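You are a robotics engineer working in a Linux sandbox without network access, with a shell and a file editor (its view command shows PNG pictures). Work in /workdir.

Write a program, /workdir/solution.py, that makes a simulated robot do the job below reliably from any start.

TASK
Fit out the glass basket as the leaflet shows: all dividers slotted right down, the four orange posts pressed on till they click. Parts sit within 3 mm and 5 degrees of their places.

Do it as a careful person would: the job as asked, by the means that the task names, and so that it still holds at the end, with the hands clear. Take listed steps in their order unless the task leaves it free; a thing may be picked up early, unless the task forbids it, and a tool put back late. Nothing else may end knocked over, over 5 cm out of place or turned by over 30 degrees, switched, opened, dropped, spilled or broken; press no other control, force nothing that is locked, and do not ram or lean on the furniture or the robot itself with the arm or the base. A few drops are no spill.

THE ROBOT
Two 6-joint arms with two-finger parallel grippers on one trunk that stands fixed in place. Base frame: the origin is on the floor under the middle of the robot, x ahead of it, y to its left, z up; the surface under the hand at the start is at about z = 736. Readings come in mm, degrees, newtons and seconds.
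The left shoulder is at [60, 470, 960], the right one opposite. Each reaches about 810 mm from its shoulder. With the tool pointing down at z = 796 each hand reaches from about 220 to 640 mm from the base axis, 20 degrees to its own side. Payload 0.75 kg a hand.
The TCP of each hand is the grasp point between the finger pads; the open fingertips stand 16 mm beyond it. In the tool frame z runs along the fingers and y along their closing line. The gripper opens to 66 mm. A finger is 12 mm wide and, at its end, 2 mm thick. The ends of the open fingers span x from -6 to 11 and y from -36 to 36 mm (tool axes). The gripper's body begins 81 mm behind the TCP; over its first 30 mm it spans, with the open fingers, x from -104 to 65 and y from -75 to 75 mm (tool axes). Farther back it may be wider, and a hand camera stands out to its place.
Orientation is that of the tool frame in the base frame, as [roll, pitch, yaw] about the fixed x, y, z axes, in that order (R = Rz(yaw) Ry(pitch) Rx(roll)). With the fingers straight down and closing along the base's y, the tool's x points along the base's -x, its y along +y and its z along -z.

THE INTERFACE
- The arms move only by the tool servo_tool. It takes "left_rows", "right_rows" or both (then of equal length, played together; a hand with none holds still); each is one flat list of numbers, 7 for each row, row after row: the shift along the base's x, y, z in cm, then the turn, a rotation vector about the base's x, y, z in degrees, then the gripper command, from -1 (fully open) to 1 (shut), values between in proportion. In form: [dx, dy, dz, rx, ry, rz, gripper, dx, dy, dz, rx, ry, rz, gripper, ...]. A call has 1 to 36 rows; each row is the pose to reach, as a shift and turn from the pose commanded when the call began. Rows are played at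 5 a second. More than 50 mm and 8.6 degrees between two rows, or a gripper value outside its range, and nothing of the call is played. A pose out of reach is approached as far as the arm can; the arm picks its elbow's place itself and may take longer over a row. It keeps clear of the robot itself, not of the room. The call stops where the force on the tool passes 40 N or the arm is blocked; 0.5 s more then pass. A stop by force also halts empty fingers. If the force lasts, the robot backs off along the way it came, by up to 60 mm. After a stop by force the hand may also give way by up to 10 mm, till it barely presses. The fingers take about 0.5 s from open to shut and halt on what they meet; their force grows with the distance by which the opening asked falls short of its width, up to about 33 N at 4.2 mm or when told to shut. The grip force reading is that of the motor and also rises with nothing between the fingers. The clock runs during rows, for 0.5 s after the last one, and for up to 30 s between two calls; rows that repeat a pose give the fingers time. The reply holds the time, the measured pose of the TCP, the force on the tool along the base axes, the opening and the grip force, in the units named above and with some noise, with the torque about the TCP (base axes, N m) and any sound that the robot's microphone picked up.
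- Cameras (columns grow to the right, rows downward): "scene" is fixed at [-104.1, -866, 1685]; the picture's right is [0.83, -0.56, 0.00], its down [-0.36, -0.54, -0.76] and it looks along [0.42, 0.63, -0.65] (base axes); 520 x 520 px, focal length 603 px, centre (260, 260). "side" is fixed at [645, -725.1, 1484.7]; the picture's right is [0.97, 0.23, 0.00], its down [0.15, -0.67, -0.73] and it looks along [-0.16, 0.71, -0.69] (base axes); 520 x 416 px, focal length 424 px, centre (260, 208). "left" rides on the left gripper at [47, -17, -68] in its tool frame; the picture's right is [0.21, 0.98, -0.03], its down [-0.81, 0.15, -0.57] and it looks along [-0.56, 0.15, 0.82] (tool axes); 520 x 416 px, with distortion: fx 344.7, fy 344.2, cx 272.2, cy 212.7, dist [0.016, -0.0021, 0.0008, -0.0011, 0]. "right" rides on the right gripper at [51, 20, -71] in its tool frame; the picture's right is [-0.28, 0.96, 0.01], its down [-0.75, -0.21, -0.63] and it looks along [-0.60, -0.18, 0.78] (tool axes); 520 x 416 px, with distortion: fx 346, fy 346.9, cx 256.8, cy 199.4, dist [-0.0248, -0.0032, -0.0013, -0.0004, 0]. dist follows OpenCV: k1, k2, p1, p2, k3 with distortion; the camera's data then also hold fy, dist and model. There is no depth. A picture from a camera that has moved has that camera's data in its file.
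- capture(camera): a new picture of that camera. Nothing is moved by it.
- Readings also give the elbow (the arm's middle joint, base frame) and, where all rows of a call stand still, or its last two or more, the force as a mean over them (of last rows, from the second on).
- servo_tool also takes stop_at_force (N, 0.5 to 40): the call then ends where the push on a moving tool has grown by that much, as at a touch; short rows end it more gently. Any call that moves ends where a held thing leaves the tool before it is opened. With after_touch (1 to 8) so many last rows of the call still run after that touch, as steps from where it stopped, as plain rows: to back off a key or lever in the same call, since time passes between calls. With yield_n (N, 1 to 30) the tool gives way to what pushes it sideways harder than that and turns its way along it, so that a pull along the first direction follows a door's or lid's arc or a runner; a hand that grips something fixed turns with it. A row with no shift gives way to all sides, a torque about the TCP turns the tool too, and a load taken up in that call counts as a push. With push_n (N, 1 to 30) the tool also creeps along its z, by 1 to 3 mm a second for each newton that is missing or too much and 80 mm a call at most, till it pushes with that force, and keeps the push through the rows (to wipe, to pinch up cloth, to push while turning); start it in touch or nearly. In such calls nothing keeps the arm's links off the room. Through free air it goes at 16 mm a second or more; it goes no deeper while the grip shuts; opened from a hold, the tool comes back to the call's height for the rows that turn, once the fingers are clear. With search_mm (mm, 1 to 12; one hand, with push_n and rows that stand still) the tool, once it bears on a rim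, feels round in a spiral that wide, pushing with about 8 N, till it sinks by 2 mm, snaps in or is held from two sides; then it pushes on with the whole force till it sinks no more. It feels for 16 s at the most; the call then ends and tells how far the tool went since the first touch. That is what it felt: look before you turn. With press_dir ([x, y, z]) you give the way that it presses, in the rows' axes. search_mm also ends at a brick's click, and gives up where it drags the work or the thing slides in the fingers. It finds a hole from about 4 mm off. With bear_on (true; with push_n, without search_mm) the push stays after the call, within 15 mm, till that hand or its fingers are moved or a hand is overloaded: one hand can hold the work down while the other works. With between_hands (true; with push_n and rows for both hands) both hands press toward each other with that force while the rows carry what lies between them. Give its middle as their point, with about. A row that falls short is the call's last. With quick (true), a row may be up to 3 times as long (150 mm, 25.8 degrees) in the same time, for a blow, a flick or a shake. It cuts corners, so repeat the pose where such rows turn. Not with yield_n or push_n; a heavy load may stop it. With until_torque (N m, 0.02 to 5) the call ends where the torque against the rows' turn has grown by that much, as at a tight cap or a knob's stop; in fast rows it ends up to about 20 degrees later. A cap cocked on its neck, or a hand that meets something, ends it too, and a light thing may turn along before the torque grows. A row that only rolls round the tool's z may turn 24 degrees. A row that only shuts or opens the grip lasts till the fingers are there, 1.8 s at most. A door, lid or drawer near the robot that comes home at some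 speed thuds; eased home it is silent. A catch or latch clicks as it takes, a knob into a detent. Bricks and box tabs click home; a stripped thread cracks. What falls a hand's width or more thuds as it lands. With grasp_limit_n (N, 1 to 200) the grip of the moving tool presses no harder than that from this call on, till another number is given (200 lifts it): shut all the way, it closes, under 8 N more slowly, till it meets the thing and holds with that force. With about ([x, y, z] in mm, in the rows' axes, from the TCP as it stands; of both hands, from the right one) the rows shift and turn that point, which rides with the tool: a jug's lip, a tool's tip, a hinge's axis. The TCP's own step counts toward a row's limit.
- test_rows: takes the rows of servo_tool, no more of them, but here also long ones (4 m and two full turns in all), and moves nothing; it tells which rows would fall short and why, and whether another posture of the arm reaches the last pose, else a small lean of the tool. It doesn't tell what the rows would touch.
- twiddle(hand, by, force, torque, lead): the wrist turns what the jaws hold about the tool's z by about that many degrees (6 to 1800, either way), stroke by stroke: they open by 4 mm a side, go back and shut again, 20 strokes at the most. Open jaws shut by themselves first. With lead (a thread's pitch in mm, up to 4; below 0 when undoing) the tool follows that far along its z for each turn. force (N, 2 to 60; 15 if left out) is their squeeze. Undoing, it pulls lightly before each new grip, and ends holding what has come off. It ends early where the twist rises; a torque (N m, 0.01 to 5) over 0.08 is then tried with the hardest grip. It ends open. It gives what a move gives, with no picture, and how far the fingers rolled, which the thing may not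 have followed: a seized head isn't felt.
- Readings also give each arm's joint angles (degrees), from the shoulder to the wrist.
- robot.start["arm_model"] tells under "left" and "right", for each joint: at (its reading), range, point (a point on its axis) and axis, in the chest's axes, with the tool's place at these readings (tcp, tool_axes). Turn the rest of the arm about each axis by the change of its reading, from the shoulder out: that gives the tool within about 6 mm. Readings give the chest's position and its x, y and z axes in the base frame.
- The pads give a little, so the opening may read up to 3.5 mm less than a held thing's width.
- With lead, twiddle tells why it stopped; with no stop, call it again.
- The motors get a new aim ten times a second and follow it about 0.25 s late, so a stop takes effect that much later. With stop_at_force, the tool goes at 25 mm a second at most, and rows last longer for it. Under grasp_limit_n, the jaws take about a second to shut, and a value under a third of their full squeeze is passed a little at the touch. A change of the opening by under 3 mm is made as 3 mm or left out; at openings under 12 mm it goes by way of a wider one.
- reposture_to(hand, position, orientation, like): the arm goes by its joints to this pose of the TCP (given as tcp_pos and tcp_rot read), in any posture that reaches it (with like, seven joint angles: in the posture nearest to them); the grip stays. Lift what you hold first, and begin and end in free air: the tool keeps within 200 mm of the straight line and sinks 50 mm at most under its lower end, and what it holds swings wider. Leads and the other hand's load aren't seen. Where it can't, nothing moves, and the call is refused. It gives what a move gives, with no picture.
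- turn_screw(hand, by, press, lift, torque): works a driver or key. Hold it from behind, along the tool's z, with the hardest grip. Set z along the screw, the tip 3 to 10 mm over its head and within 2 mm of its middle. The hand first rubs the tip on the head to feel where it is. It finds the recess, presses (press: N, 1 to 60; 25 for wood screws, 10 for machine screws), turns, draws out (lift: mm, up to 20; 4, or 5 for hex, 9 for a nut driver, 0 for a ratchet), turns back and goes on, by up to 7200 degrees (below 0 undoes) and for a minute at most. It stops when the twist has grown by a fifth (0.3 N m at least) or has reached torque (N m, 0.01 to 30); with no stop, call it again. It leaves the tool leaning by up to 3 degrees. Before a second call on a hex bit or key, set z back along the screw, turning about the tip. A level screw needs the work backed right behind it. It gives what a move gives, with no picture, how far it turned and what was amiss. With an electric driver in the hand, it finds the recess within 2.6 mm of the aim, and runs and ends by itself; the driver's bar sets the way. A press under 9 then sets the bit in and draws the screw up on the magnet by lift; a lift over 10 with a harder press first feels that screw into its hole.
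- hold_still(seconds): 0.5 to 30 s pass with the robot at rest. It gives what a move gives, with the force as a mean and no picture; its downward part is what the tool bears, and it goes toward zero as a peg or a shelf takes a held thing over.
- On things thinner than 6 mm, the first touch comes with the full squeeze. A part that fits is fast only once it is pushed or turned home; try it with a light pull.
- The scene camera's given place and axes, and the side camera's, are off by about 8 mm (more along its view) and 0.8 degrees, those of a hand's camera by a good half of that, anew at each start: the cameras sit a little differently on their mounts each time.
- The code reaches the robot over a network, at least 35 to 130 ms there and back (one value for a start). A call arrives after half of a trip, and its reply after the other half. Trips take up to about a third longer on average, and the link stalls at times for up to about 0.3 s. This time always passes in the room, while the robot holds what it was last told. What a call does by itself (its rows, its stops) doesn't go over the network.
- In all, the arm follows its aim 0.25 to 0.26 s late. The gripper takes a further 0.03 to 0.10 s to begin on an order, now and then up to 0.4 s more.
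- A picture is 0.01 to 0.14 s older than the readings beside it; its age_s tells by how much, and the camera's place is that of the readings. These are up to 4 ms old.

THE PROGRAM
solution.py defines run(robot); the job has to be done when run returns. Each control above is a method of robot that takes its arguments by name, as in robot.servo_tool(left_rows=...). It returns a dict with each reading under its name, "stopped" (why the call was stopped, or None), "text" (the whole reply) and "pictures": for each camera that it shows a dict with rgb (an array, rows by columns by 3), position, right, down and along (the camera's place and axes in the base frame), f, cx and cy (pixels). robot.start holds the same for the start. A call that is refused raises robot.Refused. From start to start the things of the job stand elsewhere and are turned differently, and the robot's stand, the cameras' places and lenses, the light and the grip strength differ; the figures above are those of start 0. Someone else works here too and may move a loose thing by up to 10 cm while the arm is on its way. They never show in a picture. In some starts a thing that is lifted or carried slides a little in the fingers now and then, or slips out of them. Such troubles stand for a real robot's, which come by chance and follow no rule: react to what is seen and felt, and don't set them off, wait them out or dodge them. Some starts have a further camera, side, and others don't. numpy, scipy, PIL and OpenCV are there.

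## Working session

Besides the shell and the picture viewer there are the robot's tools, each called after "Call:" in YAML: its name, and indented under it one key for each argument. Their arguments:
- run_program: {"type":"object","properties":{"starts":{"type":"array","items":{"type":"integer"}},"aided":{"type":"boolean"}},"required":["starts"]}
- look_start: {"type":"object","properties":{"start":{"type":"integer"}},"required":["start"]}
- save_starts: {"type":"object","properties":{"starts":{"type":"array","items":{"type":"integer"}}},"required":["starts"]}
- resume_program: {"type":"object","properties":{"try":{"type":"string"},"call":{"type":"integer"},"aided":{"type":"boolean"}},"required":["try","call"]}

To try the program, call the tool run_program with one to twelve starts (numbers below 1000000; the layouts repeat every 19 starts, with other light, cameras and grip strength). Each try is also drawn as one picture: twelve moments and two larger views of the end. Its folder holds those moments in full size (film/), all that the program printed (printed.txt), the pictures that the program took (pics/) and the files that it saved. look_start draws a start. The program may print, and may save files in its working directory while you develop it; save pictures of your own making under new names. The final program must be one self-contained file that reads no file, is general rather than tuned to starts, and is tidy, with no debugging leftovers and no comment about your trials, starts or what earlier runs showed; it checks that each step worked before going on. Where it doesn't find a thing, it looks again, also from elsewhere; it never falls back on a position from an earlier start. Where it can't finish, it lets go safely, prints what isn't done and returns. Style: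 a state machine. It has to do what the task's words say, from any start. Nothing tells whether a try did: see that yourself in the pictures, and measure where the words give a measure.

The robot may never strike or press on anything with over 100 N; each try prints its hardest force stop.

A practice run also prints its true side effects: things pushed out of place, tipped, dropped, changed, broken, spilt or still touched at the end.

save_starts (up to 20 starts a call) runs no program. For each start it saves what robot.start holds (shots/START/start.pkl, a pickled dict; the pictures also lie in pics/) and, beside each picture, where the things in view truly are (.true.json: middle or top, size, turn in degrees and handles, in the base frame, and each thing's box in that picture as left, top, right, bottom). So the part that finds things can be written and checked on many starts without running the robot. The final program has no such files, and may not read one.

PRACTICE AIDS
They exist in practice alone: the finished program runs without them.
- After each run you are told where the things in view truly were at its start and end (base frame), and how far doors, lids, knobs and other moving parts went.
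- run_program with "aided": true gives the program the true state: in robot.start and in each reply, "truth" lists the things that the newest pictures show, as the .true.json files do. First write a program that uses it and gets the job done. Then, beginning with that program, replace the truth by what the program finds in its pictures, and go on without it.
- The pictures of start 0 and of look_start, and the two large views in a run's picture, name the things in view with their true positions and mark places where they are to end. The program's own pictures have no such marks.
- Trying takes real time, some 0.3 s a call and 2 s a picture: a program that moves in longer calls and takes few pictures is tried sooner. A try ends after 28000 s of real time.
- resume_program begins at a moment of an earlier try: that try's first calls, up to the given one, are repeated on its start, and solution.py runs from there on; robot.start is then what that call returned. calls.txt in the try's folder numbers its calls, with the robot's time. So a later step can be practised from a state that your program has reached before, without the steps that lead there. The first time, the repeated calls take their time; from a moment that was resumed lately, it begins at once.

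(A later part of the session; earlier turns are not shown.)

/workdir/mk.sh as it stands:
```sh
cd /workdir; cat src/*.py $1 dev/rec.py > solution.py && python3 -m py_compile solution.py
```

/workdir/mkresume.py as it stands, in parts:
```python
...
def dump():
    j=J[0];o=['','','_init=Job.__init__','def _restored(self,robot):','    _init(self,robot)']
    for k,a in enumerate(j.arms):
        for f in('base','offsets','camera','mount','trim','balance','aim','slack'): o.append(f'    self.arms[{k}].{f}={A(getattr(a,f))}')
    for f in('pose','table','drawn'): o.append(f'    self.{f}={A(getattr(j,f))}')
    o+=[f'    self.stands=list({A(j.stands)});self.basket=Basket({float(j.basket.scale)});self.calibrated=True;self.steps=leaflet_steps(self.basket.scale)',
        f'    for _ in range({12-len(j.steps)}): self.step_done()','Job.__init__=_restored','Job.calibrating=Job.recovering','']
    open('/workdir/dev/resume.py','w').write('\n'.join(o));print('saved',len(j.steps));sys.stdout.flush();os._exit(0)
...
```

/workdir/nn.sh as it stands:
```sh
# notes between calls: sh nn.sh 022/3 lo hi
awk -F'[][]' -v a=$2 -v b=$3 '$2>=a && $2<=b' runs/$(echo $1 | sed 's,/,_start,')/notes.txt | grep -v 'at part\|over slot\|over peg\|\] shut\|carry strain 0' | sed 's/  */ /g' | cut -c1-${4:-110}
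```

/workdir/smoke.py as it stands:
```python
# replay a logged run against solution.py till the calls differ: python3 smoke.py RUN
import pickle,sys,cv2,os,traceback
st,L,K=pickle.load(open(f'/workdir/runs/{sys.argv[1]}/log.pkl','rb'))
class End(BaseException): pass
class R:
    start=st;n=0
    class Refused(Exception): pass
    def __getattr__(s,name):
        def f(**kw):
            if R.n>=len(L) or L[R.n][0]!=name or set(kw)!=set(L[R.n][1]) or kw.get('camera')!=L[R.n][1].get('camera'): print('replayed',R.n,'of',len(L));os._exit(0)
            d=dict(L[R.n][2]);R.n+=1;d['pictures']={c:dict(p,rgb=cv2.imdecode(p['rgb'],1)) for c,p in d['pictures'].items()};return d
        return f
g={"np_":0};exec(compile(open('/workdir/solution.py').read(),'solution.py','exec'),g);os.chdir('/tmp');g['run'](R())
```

Call:
resume_program:
  try: "031_start161"
  call: 492
  aided: true

```text
start 161: the program ran to its end; ended at 810 s after 0 calls; force stops 0; side effects: none; picture: runs/032_start161/film.png
truly, at the start (base frame, mm): beige glass basket middle [419.0, 140.0, 775.0], turned -82.0 degrees; grey divider middle [379.0, 539.0, 766.0], turned -179.0 degrees; blue divider middle [507.0, -118.0, 766.0], turned 178.0 degrees; grey divider middle [381.0, 487.0, 766.0], turned -179.0 degrees; blue divider middle [505.0, -170.0, 766.0], turned 178.0 degrees; grey divider middle [382.0, 436.0, 766.0], turned -179.0 degrees; blue divider middle [504.0, -221.0, 766.0], turned 178.0 degrees; grey divider middle [383.0, 385.0, 766.0], turned -179.0 degrees; blue divider middle [502.0, -272.0, 766.0], turned 178.0 degrees; orange stacking post middle [262.0, 459.0, 761.0], turned -11.0 degrees; orange stacking post middle [376.0, -190.0, 761.0], turned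 74.0 degrees; orange stacking post middle [624.0, -199.0, 761.0], turned -73.0 degrees; black drain tray middle [381.0, 462.0, 746.0], turned -89.0 degrees; black drain tray middle [505.0, -195.0, 746.0], turned -92.0 degrees
truly, at the end (base frame, mm): beige glass basket middle [420.0, 142.0, 775.0], turned -82.0 degrees; grey divider middle [407.0, 237.0, 770.0], turned -172.0 degrees; blue divider middle [389.0, 138.0, 770.0], turned -82.0 degrees; grey divider middle [416.0, 174.0, 770.0], turned -172.0 degrees; blue divider middle [515.0, 155.0, 770.0], turned -82.0 degrees; grey divider middle [424.0, 111.0, 770.0], turned -172.0 degrees; blue divider middle [326.0, 129.0, 770.0], turned -82.0 degrees; grey divider middle [433.0, 48.0, 770.0], turned 8.0 degrees; blue divider middle [452.0, 147.0, 770.0], turned -82.0 degrees; orange stacking post middle [299.0, 524.0, 748.0], turned -172.0 degrees; orange stacking post middle [376.0, -191.0, 761.0], turned 74.0 degrees; orange stacking post middle [551.0, 315.0, 825.0], turned -37.0 degrees; orange stacking post middle [593.0, 11.0, 825.0], turned -85.0 degrees; black drain tray middle [504.0, -196.0, 746.0], turned -92.0 degrees; leaflet middle [791.0, 60.0, 865.0], turned -79.0 degrees; new white cartridge middle [589.0, -399.0, 771.0], turned -82.0 degrees
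    ~~~^^^^^^^^^^^^^^^
  File "solution.py", line 1141, in __init__
    self.preview = Picture(robot.start["pictures"][name])
                           ~~~~~~~~~~~~~~~~~~~~~~~^^^^^^
KeyError: 'left'
```

```bash
cd /workdir && sed -i "s/'    _init(self,robot)'\]/'    robot.start=dict(robot.start,pictures={c:robot.capture(camera=c)[\"pictures\"][c] for c in(\"left\",\"right\")});_init(self,robot)']/" mkresume.py && sed -i 's/^    _init(self,robot)/    robot.start=dict(robot.start,pictures={c:robot.capture(camera=c)["pictures"][c] for c in("left","right")});_init(self,robot)/' dev/resume.py && sh mk.sh dev/resume.py
```

```text
(no output)
```

Call:
resume_program:
  try: "031_start161"
  call: 492
  aided: true

```text
start 161: the program ran to its end; ended at 1173 s after 208 calls; force stops 1, the hardest at 41 N; side effects: none; picture: runs/033_start161/film.png
truly, at the start (base frame, mm): beige glass basket middle [419.0, 140.0, 775.0], turned -82.0 degrees; grey divider middle [379.0, 539.0, 766.0], turned -179.0 degrees; blue divider middle [507.0, -118.0, 766.0], turned 178.0 degrees; grey divider middle [381.0, 487.0, 766.0], turned -179.0 degrees; blue divider middle [505.0, -170.0, 766.0], turned 178.0 degrees; grey divider middle [382.0, 436.0, 766.0], turned -179.0 degrees; blue divider middle [504.0, -221.0, 766.0], turned 178.0 degrees; grey divider middle [383.0, 385.0, 766.0], turned -179.0 degrees; blue divider middle [502.0, -272.0, 766.0], turned 178.0 degrees; orange stacking post middle [262.0, 459.0, 761.0], turned -11.0 degrees; orange stacking post middle [376.0, -190.0, 761.0], turned 74.0 degrees; orange stacking post middle [624.0, -199.0, 761.0], turned -73.0 degrees; black drain tray middle [381.0, 462.0, 746.0], turned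 -89.0 degrees; black drain tray middle [505.0, -195.0, 746.0], turned -92.0 degrees
truly, at the end (base frame, mm): beige glass basket middle [418.0, 142.0, 775.0], turned -82.0 degrees; grey divider middle [406.0, 238.0, 770.0], turned -172.0 degrees; blue divider middle [387.0, 138.0, 770.0], turned -82.0 degrees; grey divider middle [414.0, 174.0, 770.0], turned -172.0 degrees; blue divider middle [514.0, 155.0, 770.0], turned -82.0 degrees; grey divider middle [423.0, 111.0, 770.0], turned -172.0 degrees; blue divider middle [324.0, 130.0, 770.0], turned -82.0 degrees; grey divider middle [432.0, 48.0, 770.0], turned 8.0 degrees; blue divider middle [450.0, 147.0, 770.0], turned -82.0 degrees; orange stacking post middle [246.0, 273.0, 825.0], turned 20.0 degrees; orange stacking post middle [288.0, -30.0, 825.0], turned 172.0 degrees; orange stacking post middle [549.0, 315.0, 825.0], turned -37.0 degrees; orange stacking post middle [591.0, 11.0, 825.0], turned -85.0 degrees; black drain tray middle [382.0, 462.0, 746.0], turned -89.0 degrees; black drain tray middle [504.0, -196.0, 746.0], turned -92.0 degrees; new white cartridge middle [589.0, -399.0, 771.0], turned -82.0 degrees
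picking: stopped in row 2 (left hand): the force on the tool passed its limit at 41 N (the readings are from after the stop); the commanded pose is now the measured one
```

```bash
cd /workdir && grep "\] plan\|TROUBLE\|snap" runs/033_start161/notes.txt | cut -c1-90; sh mk.sh && cp solution.py v/sol_034.py && timeout 300 python3 -u smoke.py 029_start152 2>&1 | tail -3 | cut -c1-200; df -h /workdir | tail -1
```

```text
[41] plan 0.98 left [-4.32  0.   31.34] 50.00 [302.86 501.24 749.3 ]
[49] TROUBLE picking stopped in row 2 (left hand): the force on the tool passed its limit 
[88] plan 5.71 left [-7.76  0.   12.62] 76.00 [303.88 500.88 748.93]
[143] plan 0.85 left [-4.32  0.   31.34] 50.00 [252.58 437.45 752.23]
[171] REPLY {'heard': 'snap'}
[177] plan 0.21 right [ 1.93  0.   27.8 ] 25.00 [ 374.4  -191.74  738.41]
[198] REPLY {'heard': 'snap'}
replayed 414 of 428
/dev/vda        252G   16G   66G  20% /
```

Call:
run_program:
  starts: [164,165,166,167,168,169,170,171,172,173,174,175]

```text
start 164: the program ran to its end; ended at 728 s after 438 calls; force stops 0; side effects: none; picture: runs/034_start164/film.png
truly, at the start (base frame, mm): beige glass basket middle [463.0, 25.0, 777.0], turned -76.0 degrees; grey divider middle [423.0, 418.0, 769.0], turned -169.0 degrees; blue divider middle [536.0, -245.0, 769.0], turned -163.0 degrees; grey divider middle [429.0, 379.0, 769.0], turned -169.0 degrees; blue divider middle [548.0, -281.0, 769.0], turned -165.0 degrees; grey divider middle [440.0, 326.0, 769.0], turned -169.0 degrees; blue divider middle [563.0, -333.0, 769.0], turned -165.0 degrees; grey divider middle [449.0, 288.0, 769.0], turned -165.0 degrees; blue divider middle [585.0, -396.0, 769.0], turned -166.0 degrees; orange stacking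 post middle [311.0, 328.0, 763.0], turned 3.0 degrees; orange stacking post middle [444.0, -340.0, 763.0], turned -107.0 degrees; orange stacking post middle [558.0, 377.0, 763.0], turned -27.0 degrees; orange stacking post middle [666.0, -276.0, 763.0], turned 180.0 degrees; black drain tray middle [435.0, 352.0, 747.0], turned -79.0 degrees; black drain tray middle [555.0, -307.0, 747.0], turned -75.0 degrees
truly, at the end (base frame, mm): beige glass basket middle [461.0, 24.0, 777.0], turned -76.0 degrees; grey divider middle [438.0, 123.0, 773.0], turned -166.0 degrees; blue divider middle [363.0, 0.0, 773.0], turned -76.0 degrees; grey divider middle [470.0, -8.0, 773.0], turned -166.0 degrees; blue divider middle [429.0, 17.0, 773.0], turned -76.0 degrees; grey divider middle [486.0, -74.0, 773.0], turned 14.0 degrees; blue divider middle [495.0, 32.0, 773.0], turned -76.0 degrees; grey divider middle [454.0, 57.0, 773.0], turned -166.0 degrees; blue divider middle [560.0, 49.0, 773.0], turned -76.0 degrees; orange stacking post middle [266.0, 144.0, 830.0], turned -44.0 degrees; orange stacking post middle [342.0, -171.0, 830.0], turned -68.0 degrees; orange stacking post middle [581.0, 220.0, 830.0], turned -17.0 degrees; orange stacking post middle [657.0, -95.0, 830.0], turned 163.0 degrees; black drain tray middle [435.0, 352.0, 747.0], turned -79.0 degrees; black drain tray middle [555.0, -307.0, 747.0], turned -74.0 degrees; new white cartridge middle [647.0, -475.0, 771.0], turned -79.0 degrees
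slotting: the basket is not in sight

start 165: the program ran to its end; ended at 696 s after 423 calls; force stops 0; side effects: none; picture: runs/034_start165/film.png
truly, at the start (base frame, mm): beige glass basket middle [482.0, -137.0, 792.0], turned -97.0 degrees; grey divider middle [541.0, 271.0, 783.0], turned 172.0 degrees; blue divider middle [464.0, -412.0, 783.0], turned 175.0 degrees; grey divider middle [459.0, -467.0, 783.0], turned 176.0 degrees; blue divider middle [533.0, 216.0, 783.0], turned 172.0 degrees; grey divider middle [455.0, -523.0, 783.0], turned -4.0 degrees; blue divider middle [525.0, 161.0, 783.0], turned -8.0 degrees; grey divider middle [521.0, 124.0, 783.0], turned 176.0 degrees; blue divider middle [447.0, -573.0, 783.0], turned 180.0 degrees; orange stacking post middle [394.0, 206.0, 777.0], turned -52.0 degrees; orange stacking post middle [328.0, -485.0, 777.0], turned -129.0 degrees; orange stacking post middle [668.0, 169.0, 777.0], turned -9.0 degrees; orange stacking post middle [586.0, -506.0, 777.0], turned 69.0 degrees; black drain tray middle [529.0, 188.0, 760.0], turned -98.0 degrees; black drain tray middle [457.0, -495.0, 760.0], turned -95.0 degrees
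truly, at the end (base frame, mm): beige glass basket middle [480.0, -138.0, 792.0], turned -98.0 degrees; grey divider middle [494.0, -34.0, 787.0], turned 172.0 degrees; blue divider middle [446.0, -133.0, 787.0], turned -98.0 degrees; grey divider middle [476.0, -172.0, 787.0], turned 173.0 degrees; blue divider middle [584.0, -151.0, 787.0], turned 82.0 degrees; grey divider middle [467.0, -240.0, 787.0], turned -7.0 degrees; blue divider middle [378.0, -124.0, 787.0], turned -98.0 degrees; grey divider middle [485.0, -103.0, 787.0], turned 173.0 degrees; blue divider middle [515.0, -142.0, 787.0], turned -98.0 degrees; orange stacking post middle [337.0, 49.0, 846.0], turned 0.0 degrees; orange stacking post middle [293.0, -281.0, 846.0], turned -106.0 degrees; orange stacking post middle [667.0, 5.0, 846.0], turned -47.0 degrees; orange stacking post middle [623.0, -324.0, 846.0], turned 62.0 degrees; black drain tray middle [457.0, -495.0, 760.0], turned -95.0 degrees; black drain tray middle [529.0, 188.0, 760.0], turned -98.0 degrees; new white cartridge middle [492.0, -668.0, 785.0], turned -100.0 degrees

start 166: the program ran to its end; ended at 723 s after 429 calls; force stops 0; side effects: none; picture: runs/034_start166/film.png
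truly, at the start (base frame, mm): beige glass basket middle [485.0, 3.0, 773.0], turned -91.0 degrees; grey divider middle [480.0, -265.0, 765.0], turned 174.0 degrees; blue divider middle [471.0, 448.0, 765.0], turned 175.0 degrees; grey divider middle [466.0, 397.0, 765.0], turned 175.0 degrees; blue divider middle [457.0, 294.0, 765.0], turned 175.0 degrees; grey divider middle [462.0, 346.0, 765.0], turned 175.0 degrees; blue divider middle [469.0, -353.0, 765.0], turned 174.0 degrees; grey divider middle [475.0, -302.0, 765.0], turned 173.0 degrees; blue divider middle [467.0, -421.0, 765.0], turned 178.0 degrees; orange stacking post middle [345.0, 382.0, 759.0], turned -163.0 degrees; orange stacking post middle [354.0, -314.0, 759.0], turned 131.0 degrees; orange stacking post middle [565.0, 362.0, 759.0], turned -19.0 degrees; orange stacking post middle [591.0, -341.0, 759.0], turned 154.0 degrees; black drain tray middle [472.0, -328.0, 744.0], turned -96.0 degrees; black drain tray middle [464.0, 371.0, 744.0], turned -95.0 degrees
truly, at the end (base frame, mm): beige glass basket middle [484.0, 2.0, 773.0], turned -91.0 degrees; grey divider middle [484.0, -30.0, 769.0], turned 179.0 degrees; blue divider middle [453.0, 2.0, 769.0], turned 89.0 degrees; grey divider middle [486.0, 98.0, 769.0], turned 179.0 degrees; blue divider middle [581.0, 0.0, 769.0], turned 89.0 degrees; grey divider middle [485.0, 34.0, 769.0], turned 179.0 degrees; blue divider middle [517.0, 2.0, 769.0], turned -91.0 degrees; grey divider middle [483.0, -94.0, 769.0], turned 179.0 degrees; blue divider middle [388.0, 3.0, 769.0], turned -91.0 degrees; orange stacking post middle [333.0, 158.0, 823.0], turned 135.0 degrees; orange stacking post middle [328.0, -149.0, 823.0],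 turned 177.0 degrees; orange stacking post middle [640.0, 154.0, 823.0], turned -81.0 degrees; orange stacking post middle [636.0, -153.0, 823.0], turned -162.0 degrees; black drain tray middle [464.0, 370.0, 744.0], turned -95.0 degrees; black drain tray middle [473.0, -328.0, 744.0], turned -96.0 degrees; new white cartridge middle [554.0, -522.0, 769.0], turned -90.0 degrees
slotting: the part has not entered its seat

start 167: the program ran to its end; ended at 790 s after 474 calls; force stops 0; side effects: none; picture: runs/034_start167/film.png
truly, at the start (base frame, mm): beige glass basket middle [477.0, 148.0, 780.0], turned -80.0 degrees; grey divider middle [371.0, 530.0, 772.0], turned -178.0 degrees; blue divider middle [512.0, -128.0, 772.0], turned -164.0 degrees; grey divider middle [380.0, 478.0, 772.0], turned -169.0 degrees; blue divider middle [535.0, -196.0, 772.0], turned -166.0 degrees; grey divider middle [390.0, 425.0, 772.0], turned -169.0 degrees; blue divider middle [548.0, -248.0, 772.0], turned -166.0 degrees; grey divider middle [401.0, 359.0, 772.0], turned -169.0 degrees; blue divider middle [564.0, -316.0, 772.0], turned -170.0 degrees; orange stacking post middle [421.0, -253.0, 766.0], turned 144.0 degrees; orange stacking post middle [493.0, 470.0, 766.0], turned -28.0 degrees; orange stacking post middle [662.0, -191.0, 766.0], turned 34.0 degrees; black drain tray middle [385.0, 451.0, 750.0], turned -79.0 degrees; black drain tray middle [541.0, -222.0, 750.0], turned -76.0 degrees
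truly, at the end (base frame, mm): beige glass basket middle [476.0, 145.0, 780.0], turned -80.0 degrees; grey divider middle [459.0, 243.0, 776.0], turned -170.0 degrees; blue divider middle [378.0, 128.0, 776.0], turned -80.0 degrees; grey divider middle [470.0, 178.0, 776.0], turned -170.0 degrees; blue divider middle [443.0, 139.0, 776.0], turned -80.0 degrees; grey divider middle [481.0, 112.0, 776.0], turned -170.0 degrees; blue divider middle [509.0, 150.0, 776.0], turned -80.0 degrees; grey divider middle [493.0, 47.0, 776.0], turned -170.0 degrees; blue divider middle [575.0, 162.0, 776.0], turned -80.0 degrees; orange stacking post middle [291.0, 275.0, 832.0], turned -138.0 degrees; orange stacking post middle [345.0, -40.0, 832.0], turned -145.0 degrees; orange stacking post middle [606.0, 329.0, 832.0], turned -21.0 degrees; orange stacking post middle [660.0, 14.0, 832.0], turned 74.0 degrees; black drain tray middle [385.0, 451.0, 750.0], turned -79.0 degrees; black drain tray middle [541.0, -222.0, 750.0], turned -75.0 degrees; new white cartridge middle [687.0, -347.0, 775.0], turned -77.0 degrees

start 168: the program ran to its end; ended at 619 s after 374 calls; force stops 0; side effects: none; picture: runs/034_start168/film.png
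truly, at the start (base frame, mm): beige glass basket middle [523.0, -12.0, 789.0], turned -82.0 degrees; grey divider middle [520.0, -337.0, 781.0], turned 17.0 degrees; blue divider middle [380.0, 391.0, 781.0], turned -171.0 degrees; grey divider middle [388.0, 338.0, 781.0], turned -171.0 degrees; blue divider middle [501.0, -273.0, 781.0], turned 19.0 degrees; grey divider middle [397.0, 286.0, 781.0], turned -171.0 degrees; blue divider middle [535.0, -388.0, 781.0], turned -163.0 degrees; grey divider middle [551.0, -439.0, 781.0], turned -163.0 degrees; blue divider middle [406.0, 246.0, 781.0], turned -172.0 degrees; orange stacking post middle [282.0, 293.0, 775.0], turned -70.0 degrees; orange stacking post middle [385.0, -406.0, 775.0], turned 136.0 degrees; orange stacking post middle [514.0, 332.0, 775.0], turned -32.0 degrees; orange stacking post middle [645.0, -326.0, 775.0], turned 53.0 degrees; black drain tray middle [393.0, 312.0, 759.0], turned -81.0 degrees; black drain tray middle [527.0, -362.0, 759.0], turned -73.0 degrees
truly, at the end (base frame, mm): beige glass basket middle [521.0, -12.0, 789.0], turned -82.0 degrees; grey divider middle [526.0, -45.0, 785.0], turned 8.0 degrees; blue divider middle [553.0, -7.0, 785.0], turned 98.0 degrees; grey divider middle [517.0, 21.0, 785.0], turned -172.0 degrees; blue divider middle [423.0, -25.0, 785.0], turned 98.0 degrees; grey divider middle [508.0, 86.0, 785.0], turned -172.0 degrees; blue divider middle [489.0, -16.0, 785.0], turned -82.0 degrees; grey divider middle [535.0, -110.0, 785.0], turned -172.0 degrees; blue divider middle [620.0, 1.0, 785.0], turned 98.0 degrees; orange stacking post middle [342.0, 124.0, 841.0], turned 14.0 degrees; orange stacking post middle [385.0, -190.0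, 841.0], turned -111.0 degrees; orange stacking post middle [656.0, 167.0, 841.0], turned 6.0 degrees; orange stacking post middle [699.0, -147.0, 841.0], turned 32.0 degrees; black drain tray middle [392.0, 313.0, 759.0], turned -81.0 degrees; black drain tray middle [527.0, -362.0, 759.0], turned -73.0 degrees; new white cartridge middle [657.0, -501.0, 784.0], turned -77.0 degrees

start 169: the program ran to its end; ended at 718 s after 408 calls; force stops 0; side effects: none; picture: runs/034_start169/film.png
truly, at the start (base frame, mm): beige glass basket middle [452.0, -24.0, 785.0], turned -85.0 degrees; grey divider middle [459.0, 433.0, 777.0], turned -171.0 degrees; blue divider middle [486.0, -285.0, 777.0], turned -167.0 degrees; grey divider middle [465.0, 408.0, 777.0], turned -171.0 degrees; blue divider middle [492.0, -336.0, 777.0], turned -171.0 degrees; grey divider middle [472.0, 343.0, 777.0], turned -171.0 degrees; blue divider middle [506.0, -399.0, 777.0], turned -171.0 degrees; grey divider middle [480.0, 293.0, 777.0], turned 19.0 degrees; blue divider middle [513.0, -449.0, 777.0], turned -171.0 degrees; orange stacking post middle [346.0, 358.0, 771.0], turned 27.0 degrees; orange stacking post middle [386.0, -392.0, 771.0], turned -25.0 degrees; orange stacking post middle [585.0, 387.0, 771.0], turned 95.0 degrees; orange stacking post middle [618.0, -356.0, 771.0], turned -148.0 degrees; black drain tray middle [502.0, -374.0, 756.0], turned -81.0 degrees; black drain tray middle [468.0, 368.0, 756.0], turned -81.0 degrees
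truly, at the end (base frame, mm): beige glass basket middle [450.0, -23.0, 785.0], turned -85.0 degrees; grey divider middle [442.0, 70.0, 781.0], turned -175.0 degrees; blue divider middle [545.0, -15.0, 781.0], turned -85.0 degrees; grey divider middle [448.0, 8.0, 781.0], turned -175.0 degrees; blue divider middle [356.0, -32.0, 781.0], turned -85.0 degrees; grey divider middle [453.0, -55.0, 781.0], turned 5.0 degrees; blue divider middle [419.0, -26.0, 781.0], turned -85.0 degrees; grey divider middle [458.0, -118.0, 781.0], turned -175.0 degrees; blue divider middle [482.0, -21.0, 781.0], turned -85.0 degrees; orange stacking post middle [287.0, 115.0, 834.0], turned 15.0 degrees; orange stacking post middle [312.0, -187.0, 834.0], turned -95.0 degrees; orange stacking post middle [588.0, 140.0, 834.0], turned 114.0 degrees; black drain tray middle [468.0, 369.0, 756.0], turned -81.0 degrees; black drain tray middle [502.0, -374.0, 756.0], turned -81.0 degrees; new white cartridge middle [599.0, -511.0, 782.0], turned -86.0 degrees; red cross handle middle [629.0, -633.0, 840.0], turned -86.0 degrees
slotting: the part cannot be put in the way it is held

start 170: the program ran to its end; ended at 720 s after 431 calls; force stops 0; side effects: none; picture: runs/034_start170/film.png
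truly, at the start (base frame, mm): beige glass basket middle [451.0, -9.0, 777.0], turned -171.0 degrees; grey divider middle [458.0, 408.0, 769.0], turned 14.0 degrees; blue divider middle [526.0, -264.0, 769.0], turned -169.0 degrees; grey divider middle [464.0, 371.0, 769.0], turned -172.0 degrees; blue divider middle [536.0, -318.0, 769.0], turned -169.0 degrees; grey divider middle [468.0, 297.0, 769.0], turned -175.0 degrees; blue divider middle [547.0, -373.0, 769.0], turned -169.0 degrees; grey divider middle [477.0, 229.0, 769.0], turned -173.0 degrees; blue divider middle [557.0, -428.0, 769.0], turned -169.0 degrees; orange stacking post middle [327.0, 315.0, 762.0], turned -1.0 degrees; orange stacking post middle [415.0, -370.0, 762.0], turned -93.0 degrees; orange stacking post middle [576.0, 334.0, 762.0], turned -162.0 degrees; orange stacking post middle [680.0, -321.0, 762.0], turned -61.0 degrees; black drain tray middle [542.0, -346.0, 746.0], turned -79.0 degrees; black drain tray middle [466.0, 325.0, 746.0], turned -85.0 degrees; new white cartridge middle [652.0, -488.0, 770.0], turned -82.0 degrees
truly, at the end (base frame, mm): beige glass basket middle [448.0, -10.0, 777.0], turned -171.0 degrees; grey divider middle [433.0, 93.0, 773.0], turned 8.0 degrees; blue divider middle [483.0, -4.0, 773.0], turned -81.0 degrees; grey divider middle [443.0, 24.0, 773.0], turned -172.0 degrees; blue divider middle [346.0, -25.0, 773.0], turned -82.0 degrees; grey divider middle [454.0, -44.0, 773.0], turned -172.0 degrees; blue divider middle [415.0, -14.0, 773.0], turned -81.0 degrees; grey divider middle [464.0, -113.0, 773.0], turned 8.0 degrees; blue divider middle [552.0, 5.0, 773.0], turned -81.0 degrees; orange stacking post middle [259.0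, 130.0, 832.0], turned -37.0 degrees; orange stacking post middle [308.0, -199.0, 832.0], turned 49.0 degrees; orange stacking post middle [588.0, 179.0, 832.0], turned 146.0 degrees; orange stacking post middle [637.0, -150.0, 832.0], turned -97.0 degrees; black drain tray middle [466.0, 325.0, 746.0], turned -85.0 degrees; black drain tray middle [542.0, -346.0, 746.0], turned -79.0 degrees; new white cartridge middle [652.0, -488.0, 770.0], turned -82.0 degrees

start 171: the program ran to its end; ended at 672 s after 420 calls; force stops 0; side effects: none; picture: runs/034_start171/film.png
truly, at the start (base frame, mm): beige glass basket middle [555.0, 25.0, 779.0], turned -89.0 degrees; grey divider middle [493.0, 457.0, 771.0], turned -166.0 degrees; blue divider middle [578.0, -380.0, 771.0], turned 2.0 degrees; grey divider middle [574.0, -270.0, 771.0], turned -178.0 degrees; blue divider middle [537.0, 293.0, 771.0], turned -171.0 degrees; grey divider middle [572.0, -216.0, 771.0], turned -178.0 degrees; blue divider middle [576.0, -325.0, 771.0], turned -178.0 degrees; grey divider middle [519.0, 351.0, 771.0], turned -166.0 degrees; blue divider middle [506.0, 404.0, 771.0], turned 15.0 degrees; orange stacking post middle [398.0, 347.0, 765.0], turned 58.0 degrees; orange stacking post middle [437.0, -303.0, 765.0], turned 38.0 degrees; orange stacking post middle [636.0, 408.0, 765.0], turned -82.0 degrees; orange stacking post middle [717.0, -294.0, 765.0], turned -35.0 degrees; black drain tray middle [575.0, -298.0, 748.0], turned -88.0 degrees; new white cartridge middle [665.0, -456.0, 773.0], turned -86.0 degrees; black drain tray middle [513.0, 377.0, 748.0], turned -76.0 degrees
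truly, at the end (base frame, mm): beige glass basket middle [553.0, 22.0, 779.0], turned -89.0 degrees; grey divider middle [551.0, 123.0, 775.0], turned -179.0 degrees; blue divider middle [451.0, 20.0, 775.0], turned 91.0 degrees; grey divider middle [555.0, -80.0, 775.0], turned -179.0 degrees; blue divider middle [655.0, 23.0, 775.0], turned 91.0 degrees; grey divider middle [553.0, -12.0, 775.0], turned -179.0 degrees; blue divider middle [518.0, 21.0, 775.0], turned -89.0 degrees; grey divider middle [552.0, 56.0, 775.0], turned -179.0 degrees; blue divider middle [587.0, 22.0, 775.0], turned -89.0 degrees; orange stacking post middle [387.0, 182.0, 832.0], turned 60.0 degrees; orange stacking post middle [393.0, -144.0, 832.0], turned 100.0 degrees; orange stacking post middle [713.0, 188.0, 832.0], turned -140.0 degrees; orange stacking post middle [719.0, -138.0, 832.0], turned -19.0 degrees; black drain tray middle [513.0, 376.0, 748.0], turned -76.0 degrees; black drain tray middle [575.0, -297.0, 748.0], turned -88.0 degrees; new white cartridge middle [665.0, -456.0, 773.0], turned -86.0 degrees

start 172: the program ran to its end; ended at 673 s after 409 calls; force stops 0; side effects: none; picture: runs/034_start172/film.png
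truly, at the start (base frame, mm): beige glass basket middle [532.0, -30.0, 789.0], turned -105.0 degrees; grey divider middle [570.0, 358.0, 781.0], turned 164.0 degrees; blue divider middle [542.0, 261.0, 781.0], turned 165.0 degrees; grey divider middle [556.0, 310.0, 781.0], turned 164.0 degrees; blue divider middle [414.0, -303.0, 781.0], turned 175.0 degrees; grey divider middle [416.0, -267.0, 781.0], turned -4.0 degrees; blue divider middle [410.0, -353.0, 781.0], turned 175.0 degrees; grey divider middle [529.0, 213.0, 781.0], turned 164.0 degrees; blue divider middle [405.0, -403.0, 781.0], turned 175.0 degrees; orange stacking post middle [438.0, 317.0, 775.0], turned 41.0 degrees; orange stacking post middle [313.0, -318.0, 775.0], turned 29.0 degrees; orange stacking post middle [661.0, 254.0, 775.0], turned 21.0 degrees; orange stacking post middle [542.0, -339.0, 775.0], turned -31.0 degrees; black drain tray middle [412.0, -328.0, 760.0], turned -95.0 degrees; black drain tray middle [549.0, 286.0, 760.0], turned -106.0 degrees; leaflet middle [813.0, -187.0, 878.0], turned -103.0 degrees
truly, at the end (base frame, mm): beige glass basket middle [531.0, -25.0, 789.0], turned -106.0 degrees; grey divider middle [557.0, 65.0, 785.0], turned 164.0 degrees; blue divider middle [442.0, 0.0, 785.0], turned 74.0 degrees; grey divider middle [540.0, 5.0, 785.0], turned 164.0 degrees; blue divider middle [502.0, -17.0, 785.0], turned -106.0 degrees; grey divider middle [507.0, -115.0, 785.0], turned -16.0 degrees; blue divider middle [561.0, -33.0, 785.0], turned -106.0 degrees; grey divider middle [523.0, -55.0, 785.0], turned 164.0 degrees; blue divider middle [622.0, -50.0, 785.0], turned -106.0 degrees; orange stacking post middle [428.0, 159.0, 838.0],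 turned -37.0 degrees; orange stacking post middle [347.0, -129.0, 838.0], turned -45.0 degrees; orange stacking post middle [716.0, 78.0, 838.0], turned -25.0 degrees; orange stacking post middle [635.0, -210.0, 838.0], turned 28.0 degrees; black drain tray middle [411.0, -328.0, 760.0], turned -95.0 degrees; new white cartridge middle [465.0, -577.0, 786.0], turned -102.0 degrees; black drain tray middle [549.0, 285.0, 760.0], turned -106.0 degrees

start 173: the program ran to its end; ended at 790 s after 483 calls; force stops 0; side effects: none; picture: runs/034_start173/film.png
truly, at the start (base frame, mm): beige glass basket middle [469.0, -5.0, 775.0], turned -78.0 degrees; grey divider middle [411.0, 424.0, 766.0], turned -176.0 degrees; blue divider middle [559.0, -220.0, 766.0], turned -166.0 degrees; grey divider middle [415.0, 368.0, 766.0], turned -176.0 degrees; blue divider middle [575.0, -275.0, 766.0], turned -164.0 degrees; grey divider middle [419.0, 313.0, 766.0], turned -176.0 degrees; blue divider middle [590.0, -362.0, 766.0], turned -163.0 degrees; grey divider middle [422.0, 258.0, 766.0], turned -176.0 degrees; blue divider middle [603.0, -394.0, 766.0], turned -164.0 degrees; orange stacking post middle [288.0, 332.0, 760.0], turned -158.0 degrees; orange stacking post middle [468.0, -348.0, 760.0], turned -14.0 degrees; orange stacking post middle [545.0, 350.0, 760.0], turned -116.0 degrees; orange stacking post middle [703.0, -299.0, 760.0], turned -149.0 degrees; black drain tray middle [417.0, 341.0, 744.0], turned -86.0 degrees
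truly, at the end (base frame, mm): beige glass basket middle [466.0, -7.0, 775.0], turned -78.0 degrees; grey divider middle [445.0, 94.0, 771.0], turned -168.0 degrees; blue divider middle [500.0, 1.0, 771.0], turned -78.0 degrees; grey divider middle [459.0, 27.0, 771.0], turned -168.0 degrees; blue divider middle [433.0, -14.0, 771.0], turned -78.0 degrees; grey divider middle [474.0, -41.0, 771.0], turned 12.0 degrees; blue divider middle [366.0, -29.0, 771.0], turned -78.0 degrees; grey divider middle [488.0, -108.0, 771.0], turned 12.0 degrees; blue divider middle [568.0, 15.0, 771.0], turned -78.0 degrees; orange stacking post middle [269.0, 120.0, 829.0], turned 169.0 degrees; orange stacking post middle [340.0, -204.0, 829.0], turned -4.0 degrees; orange stacking post middle [593.0, 191.0, 829.0], turned -108.0 degrees; orange stacking post middle [663.0, -133.0, 829.0], turned -93.0 degrees; black drain tray middle [416.0, 341.0, 744.0], turned -86.0 degrees; black drain tray middle [580.0, -314.0, 744.0], turned -74.0 degrees; new white cartridge middle [668.0, -489.0, 768.0], turned -78.0 degrees
picking: stopped in row 6 (left hand): the held thing left the tool; the commanded pose is now the measured one

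start 174: the program ran to its end; ended at 702 s after 413 calls; force stops 0; side effects: none; picture: runs/034_start174/film.png
truly, at the start (base frame, mm): beige glass basket middle [548.0, 9.0, 791.0], turned -95.0 degrees; grey divider middle [556.0, 462.0, 782.0], turned -169.0 degrees; blue divider middle [534.0, -253.0, 782.0], turned 176.0 degrees; grey divider middle [557.0, 406.0, 782.0], turned -179.0 degrees; blue divider middle [531.0, -308.0, 782.0], turned 176.0 degrees; grey divider middle [558.0, 350.0, 782.0], turned -179.0 degrees; blue divider middle [527.0, -364.0, 782.0], turned 176.0 degrees; grey divider middle [559.0, 294.0, 782.0], turned -179.0 degrees; blue divider middle [522.0, -431.0, 782.0], turned 177.0 degrees; orange stacking post middle [428.0, 375.0, 776.0], turned 138.0 degrees; orange stacking post middle [413.0, -330.0, 776.0], turned 114.0 degrees; orange stacking post middle [687.0, 380.0, 776.0], turned -92.0 degrees; orange stacking post middle [658.0, -345.0, 776.0], turned 58.0 degrees
truly, at the end (base frame, mm): beige glass basket middle [547.0, 6.0, 791.0], turned -94.0 degrees; grey divider middle [553.0, 110.0, 786.0], turned 176.0 degrees; blue divider middle [582.0, 5.0, 786.0], turned -94.0 degrees; grey divider middle [549.0, 41.0, 786.0], turned 176.0 degrees; blue divider middle [651.0, 0.0, 786.0], turned -94.0 degrees; grey divider middle [540.0, -97.0, 786.0], turned -4.0 degrees; blue divider middle [513.0, 9.0, 786.0], turned -94.0 degrees; grey divider middle [545.0, -28.0, 786.0], turned 176.0 degrees; blue divider middle [444.0, 13.0, 786.0], turned -94.0 degrees; orange stacking post middle [391.0, 183.0, 845.0], turned 128.0 degrees; orange stacking post middle [370.0, -149.0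, 845.0], turned 169.0 degrees; orange stacking post middle [723.0, 161.0, 845.0], turned -50.0 degrees; orange stacking post middle [702.0, -171.0, 845.0], turned 39.0 degrees; black drain tray middle [529.0, -336.0, 759.0], turned -94.0 degrees; black drain tray middle [558.0, 378.0, 759.0], turned -89.0 degrees; new white cartridge middle [608.0, -517.0, 784.0], turned -93.0 degrees

start 175: the program ran to its end; ended at 640 s after 396 calls; force stops 0; side effects: none; picture: runs/034_start175/film.png
truly, at the start (base frame, mm): beige glass basket middle [437.0, 17.0, 790.0], turned -84.0 degrees; grey divider middle [475.0, -218.0, 781.0], turned -176.0 degrees; blue divider middle [479.0, -251.0, 781.0], turned 7.0 degrees; grey divider middle [484.0, -325.0, 781.0], turned 4.0 degrees; blue divider middle [420.0, 384.0, 781.0], turned -5.0 degrees; grey divider middle [424.0, 451.0, 781.0], turned -4.0 degrees; blue divider middle [488.0, -379.0, 781.0], turned 5.0 degrees; grey divider middle [410.0, 276.0, 781.0], turned 174.0 degrees; blue divider middle [415.0, 330.0, 781.0], turned -5.0 degrees; orange stacking post middle [305.0, 367.0, 775.0], turned -11.0 degrees; orange stacking post middle [344.0, -309.0, 775.0], turned -87.0 degrees; orange stacking post middle [542.0, 345.0, 775.0], turned 167.0 degrees; orange stacking post middle [602.0, -282.0, 775.0], turned 1.0 degrees; black drain tray middle [482.0, -298.0, 759.0], turned -85.0 degrees; new white cartridge middle [590.0, -474.0, 784.0], turned -85.0 degrees; black drain tray middle [418.0, 357.0, 759.0], turned -96.0 degrees
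truly, at the end (base frame, mm): beige glass basket middle [436.0, 17.0, 790.0], turned -84.0 degrees; grey divider middle [439.0, -17.0, 785.0], turned -174.0 degrees; blue divider middle [403.0, 13.0, 785.0], turned 95.0 degrees; grey divider middle [446.0, -83.0, 785.0], turned 6.0 degrees; blue divider middle [469.0, 20.0, 785.0], turned -84.0 degrees; grey divider middle [426.0, 117.0, 785.0], turned 6.0 degrees; blue divider middle [336.0, 7.0, 785.0], turned 96.0 degrees; grey divider middle [433.0, 50.0, 785.0], turned -174.0 degrees; blue divider middle [537.0, 26.0, 785.0], turned -84.0 degrees; orange stacking post middle [260.0, 162.0, 843.0], turned -32.0 degrees; orange stacking post middle [291.0, -159.0, 843.0], turned -82.0 degrees; orange stacking post middle [581.0, 193.0, 843.0], turned -158.0 degrees; orange stacking post middle [612.0, -128.0, 843.0], turned -23.0 degrees; black drain tray middle [418.0, 357.0, 759.0], turned -96.0 degrees; black drain tray middle [482.0, -298.0, 759.0], turned -85.0 degrees; new white cartridge middle [590.0, -474.0, 784.0], turned -85.0 degrees
```

```bash
cd /workdir; for d in runs/034_*; do echo -n "${d#runs/034_start} snaps $(grep -c "'snap'" $d/notes.txt) | "; done; echo; grep "seated" runs/034_start169/notes.txt | tail -4 | cut -c1-80; for r in 164 166 169 173; do n=$(grep -m1 TROUBLE runs/034_start$r/notes.txt | sed 's/\].*//;s/\[//'); echo "== $r"; sh nn.sh 034/$r $((n-12)) $((n+22)) 120 | grep -v "\] post \["; done
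```

```text
164 snaps 4 | 165 snaps 4 | 166 snaps 4 | 167 snaps 4 | 168 snaps 4 | 169 snaps 4 | 170 snaps 4 | 171 snaps 4 | 172 snaps 4 | 173 snaps 4 | 174 snaps 4 | 175 snaps 4 | 
[322] seated 0.96 0.34 [0.96 0.96] [-0.21  0.05]
[348] seated 0.96 0.65 [0.96 0.96] [-0.47 -0.25]
[377] seated 0.96 0.03 [0.96 0.96] [-0.11  0.15]
[404] seated 0.96 0.46 [0.96 0.96] [-0.21 -0.02]
== 164
[204] divider followed 0.87 [-0. 0. 0.01 0.04 -0.15 0.01] 2
[214] in fingers 0.74 1 [ 0.1 -0.18 0.01 0.31 0.08 0.66]
[214] is_at 0.30 [(190, 0.9), (150, 0.98), (63, 0.07)]
[214] TROUBLE slotting the basket is not in sight 
[227] basket [0.02 0.47 0.51]
[233] in fingers 0.84 1 [ 0.04 0.22 -0.14 0.57 0.18 -0.22]
[233] basket [ 0.01 -0.63 -0.23]
== 166
[260] in fingers 0.83 1 [ 0. -0.44 0.12 0.29 -0.08 -1.08]
[260] basket [-0. 0.54 0.7 ]
[264] in fingers 0.74 1 [-0.04 0.17 0.04 -0.06 -0.18 0.08]
[264] basket [ 0.25 0.7 -0.39]
[264] entry [0.96 1.56] -4.75 -4.33
[264] TROUBLE slotting the part has not entered its seat 
[277] basket [-0.28 -1.72 0.62]
[283] in fingers 0.80 5 [ 0.09 3.41 0.07 1.43 0.2 -7.2 ]
[283] basket [-0.02 0.67 -0.02]
== 169
[109] divider followed 0.93 [ 0. 0. 0.03 -0.07 0.49 0. ] 1
[119] in fingers 0.52 5 [ 0.08 6.5 0.03 6.91 0.14 -14.29]
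[119] basket [ 0.02 -0.09 0.07]
[119] TROUBLE slotting the part cannot be put in the way it is held 
[132] basket [-0.01 0.28 -0.22]
[132] meet [400. 0. 975.26] 0.00 [ 61.4 -0. -15.86] -15.00 75.64 0 0
[137] in fingers 0.46 5 [-0.04 -0.13 -0.04 -4.11 -0.07 1.04]
== 173
[81] basket [-0.05 -0.14 -0.07]
[81] seated 0.82 0.00 [ 0.15 -0.07 -0.29 0. ]
[81] ==== grey divider 2 from the left
[81] plan 1.13 left [-68.42 0. -17.29] 5.00 [416.39 365.21 797.92]
[85] divider followed 0.88 [-0. 0. 0.01 -0.01 0.2 0.01] 0
[90] REPLY {'stopped': 'stopped in row 6 (left hand): the held thing left the tool; the commanded pose is now the measur
[90] TROUBLE picking stopped in row 6 (left hand): the held thing left the tool; the commanded pose is now the measured 
[112] basket [-0.05 0.19 -0.29]
```

View /workdir/runs/034_start169/film.png

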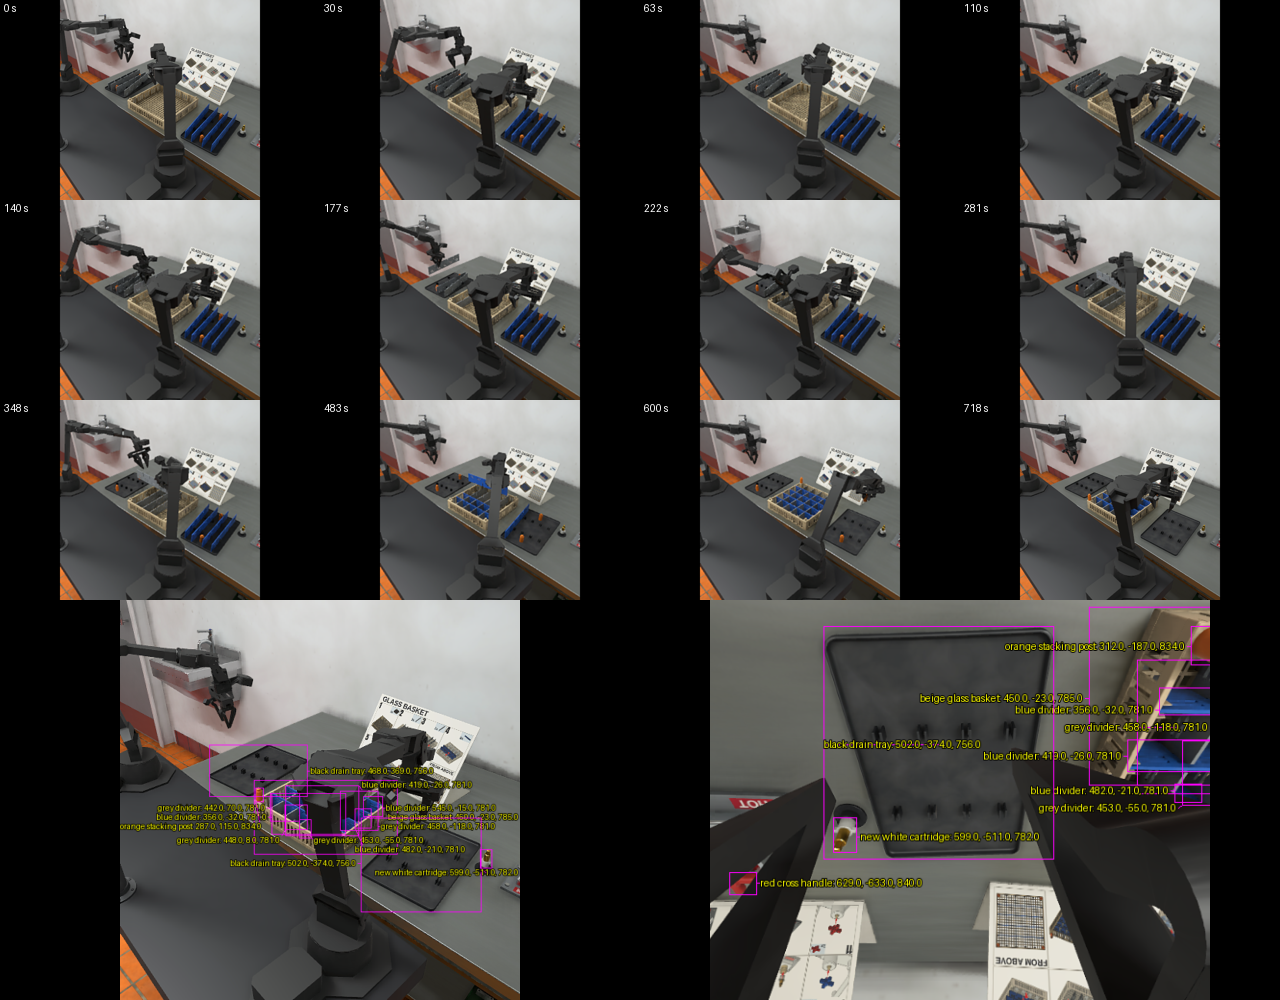

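```bash
cd /workdir && cp -r src v/src_034 && python3 mkfinal.py solution.py && cp solution.py v/final_c.py && wc -l solution.py && sed -n 1,45p solution.py && grep -n "note(\|keep(\|open(\|pickle\|truth\|_tb\|last(" solution.py; grep -n -i "start [0-9]\|trial\|run [0-9]\|debug\|TODO" solution.py; grep -n "print(" solution.py; timeout 500 python3 -u smoke.py 034_start173 2>&1 | tail -3 | cut -c1-160; echo rc $?
```

```text
UNUSED local matches score
2070 lines
2069 solution.py
"""Fit out the glass basket: four grey dividers, four blue ones across them, four posts.

The hands' cameras first look at the basket's floor grid from many sides.  That gives
the basket's place, the kit's size and where each arm truly is.  The parts are then
found in their trays and put in one by one: one hand holds the part while the other
watches it, and every part is checked in its seat before the next one is begun.

The states (see Job):

    calibrating -> surveying -> choosing -> picking -> carrying
        a divider:  (handing_over ->) slotting -> checking -> choosing
        a post:     pegging -> pressing -> checking -> choosing
    choosing -> sliding_basket, to bring far seats in reach and to put the basket back
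    choosing -> finishing, when nothing is left to do
    any trouble -> recovering -> carrying (-> setting_down) or surveying (-> searching)
"""

import collections
import copy
import functools
import itertools
import re

import cv2
import numpy as np
from scipy.ndimage import gaussian_filter1d, maximum_filter
from scipy.optimize import least_squares
from scipy.spatial.transform import Rotation

# --------------------------------------------------------------------------
# Poses: 4 x 4 matrices in mm; angles in degrees
# --------------------------------------------------------------------------

X, Y, Z = np.eye(3)
NONE = np.zeros(3)
norm = np.linalg.norm
inverse = np.linalg.inv


def shift(offset):
    matrix = np.eye(4)
    matrix[:3, 3] = offset
    return matrix


2066:            print(f"{state.__name__}: {trouble}")
2069:        print("Not done:", step.name)
picking: stopped in row 6 (left hand): the held thing left the tool; the commanded pose is now the measured one
rc 0
```

```bash
cd /workdir && sed -i 's/pegging -> pressing -> checking -> choosing/pegging -> pressing (-> regripping -> pressing) -> checking -> choosing/' src/0_head.txt && python3 mkfinal.py solution.py && cp solution.py v/final_c.py && python3 -m py_compile solution.py && md5sum solution.py && sed -n '/def pressing/,/def checking/p' solution.py && tail -14 solution.py
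```

```text
UNUSED local matches score
2070 lines
3d02baf99ee88ca80c04bfbac5d9b229  solution.py
    def pressing(self):
        """Press the post, ever harder, till it clicks."""
        arm = self.holder
        tool = arm.tool
        for force in (22, 34, 46, 58, 70):
            if not self.clicked:
                if self.check_entry(arm) > 6 and arm.load.held_too_low:
                    return self.regripping
                arm.press(force)
        self.let_go(arm)
        self.travel(arm, arm.viewpoint(carried(tool, [70, 0, -190]), self.seat[:3, 3] + 20 * Z,
                                       yaw=heading(tool[:3, 1]) - 90))
        return self.checking

    def regripping(self):
        """Take the post on its peg by its nub, so that the fingers can bear on its shoulder."""
        arm, post = self.holder, self.steps[0].part
        hold = inverse(self.seat) @ arm.tool
        hold[:3, 3] = (SHOULDER * post.scale + 1) * Z - hold[:3, :3] @ [3 - 5 * hold[2, 0], 0, 16]
        arm.set_fingers(38)
        arm.load = None
        self.is_home([arm.photograph(), arm.other.photograph()])
        if post.pose is None:
            raise Trouble("the post is not on its peg")
        arm.slide(raised(post.pose @ hold, 25), 8)
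        arm.asked = 15
        self.take(arm, post, lambda: post.pose, hold, 2 * NUB * post.scale, True)
        return self.pressing

    def checking(self):
            self.park(arm)


def run(robot):
    job = Job(robot)
    state = job.calibrating
    while state:
        try:
            state = state()
        except (Trouble, robot.Refused, ValueError, cv2.error) as trouble:
            print(f"{state.__name__}: {trouble}")
            state = job.after_trouble()
    for step in job.steps:
        print("Not done:", step.name)
```

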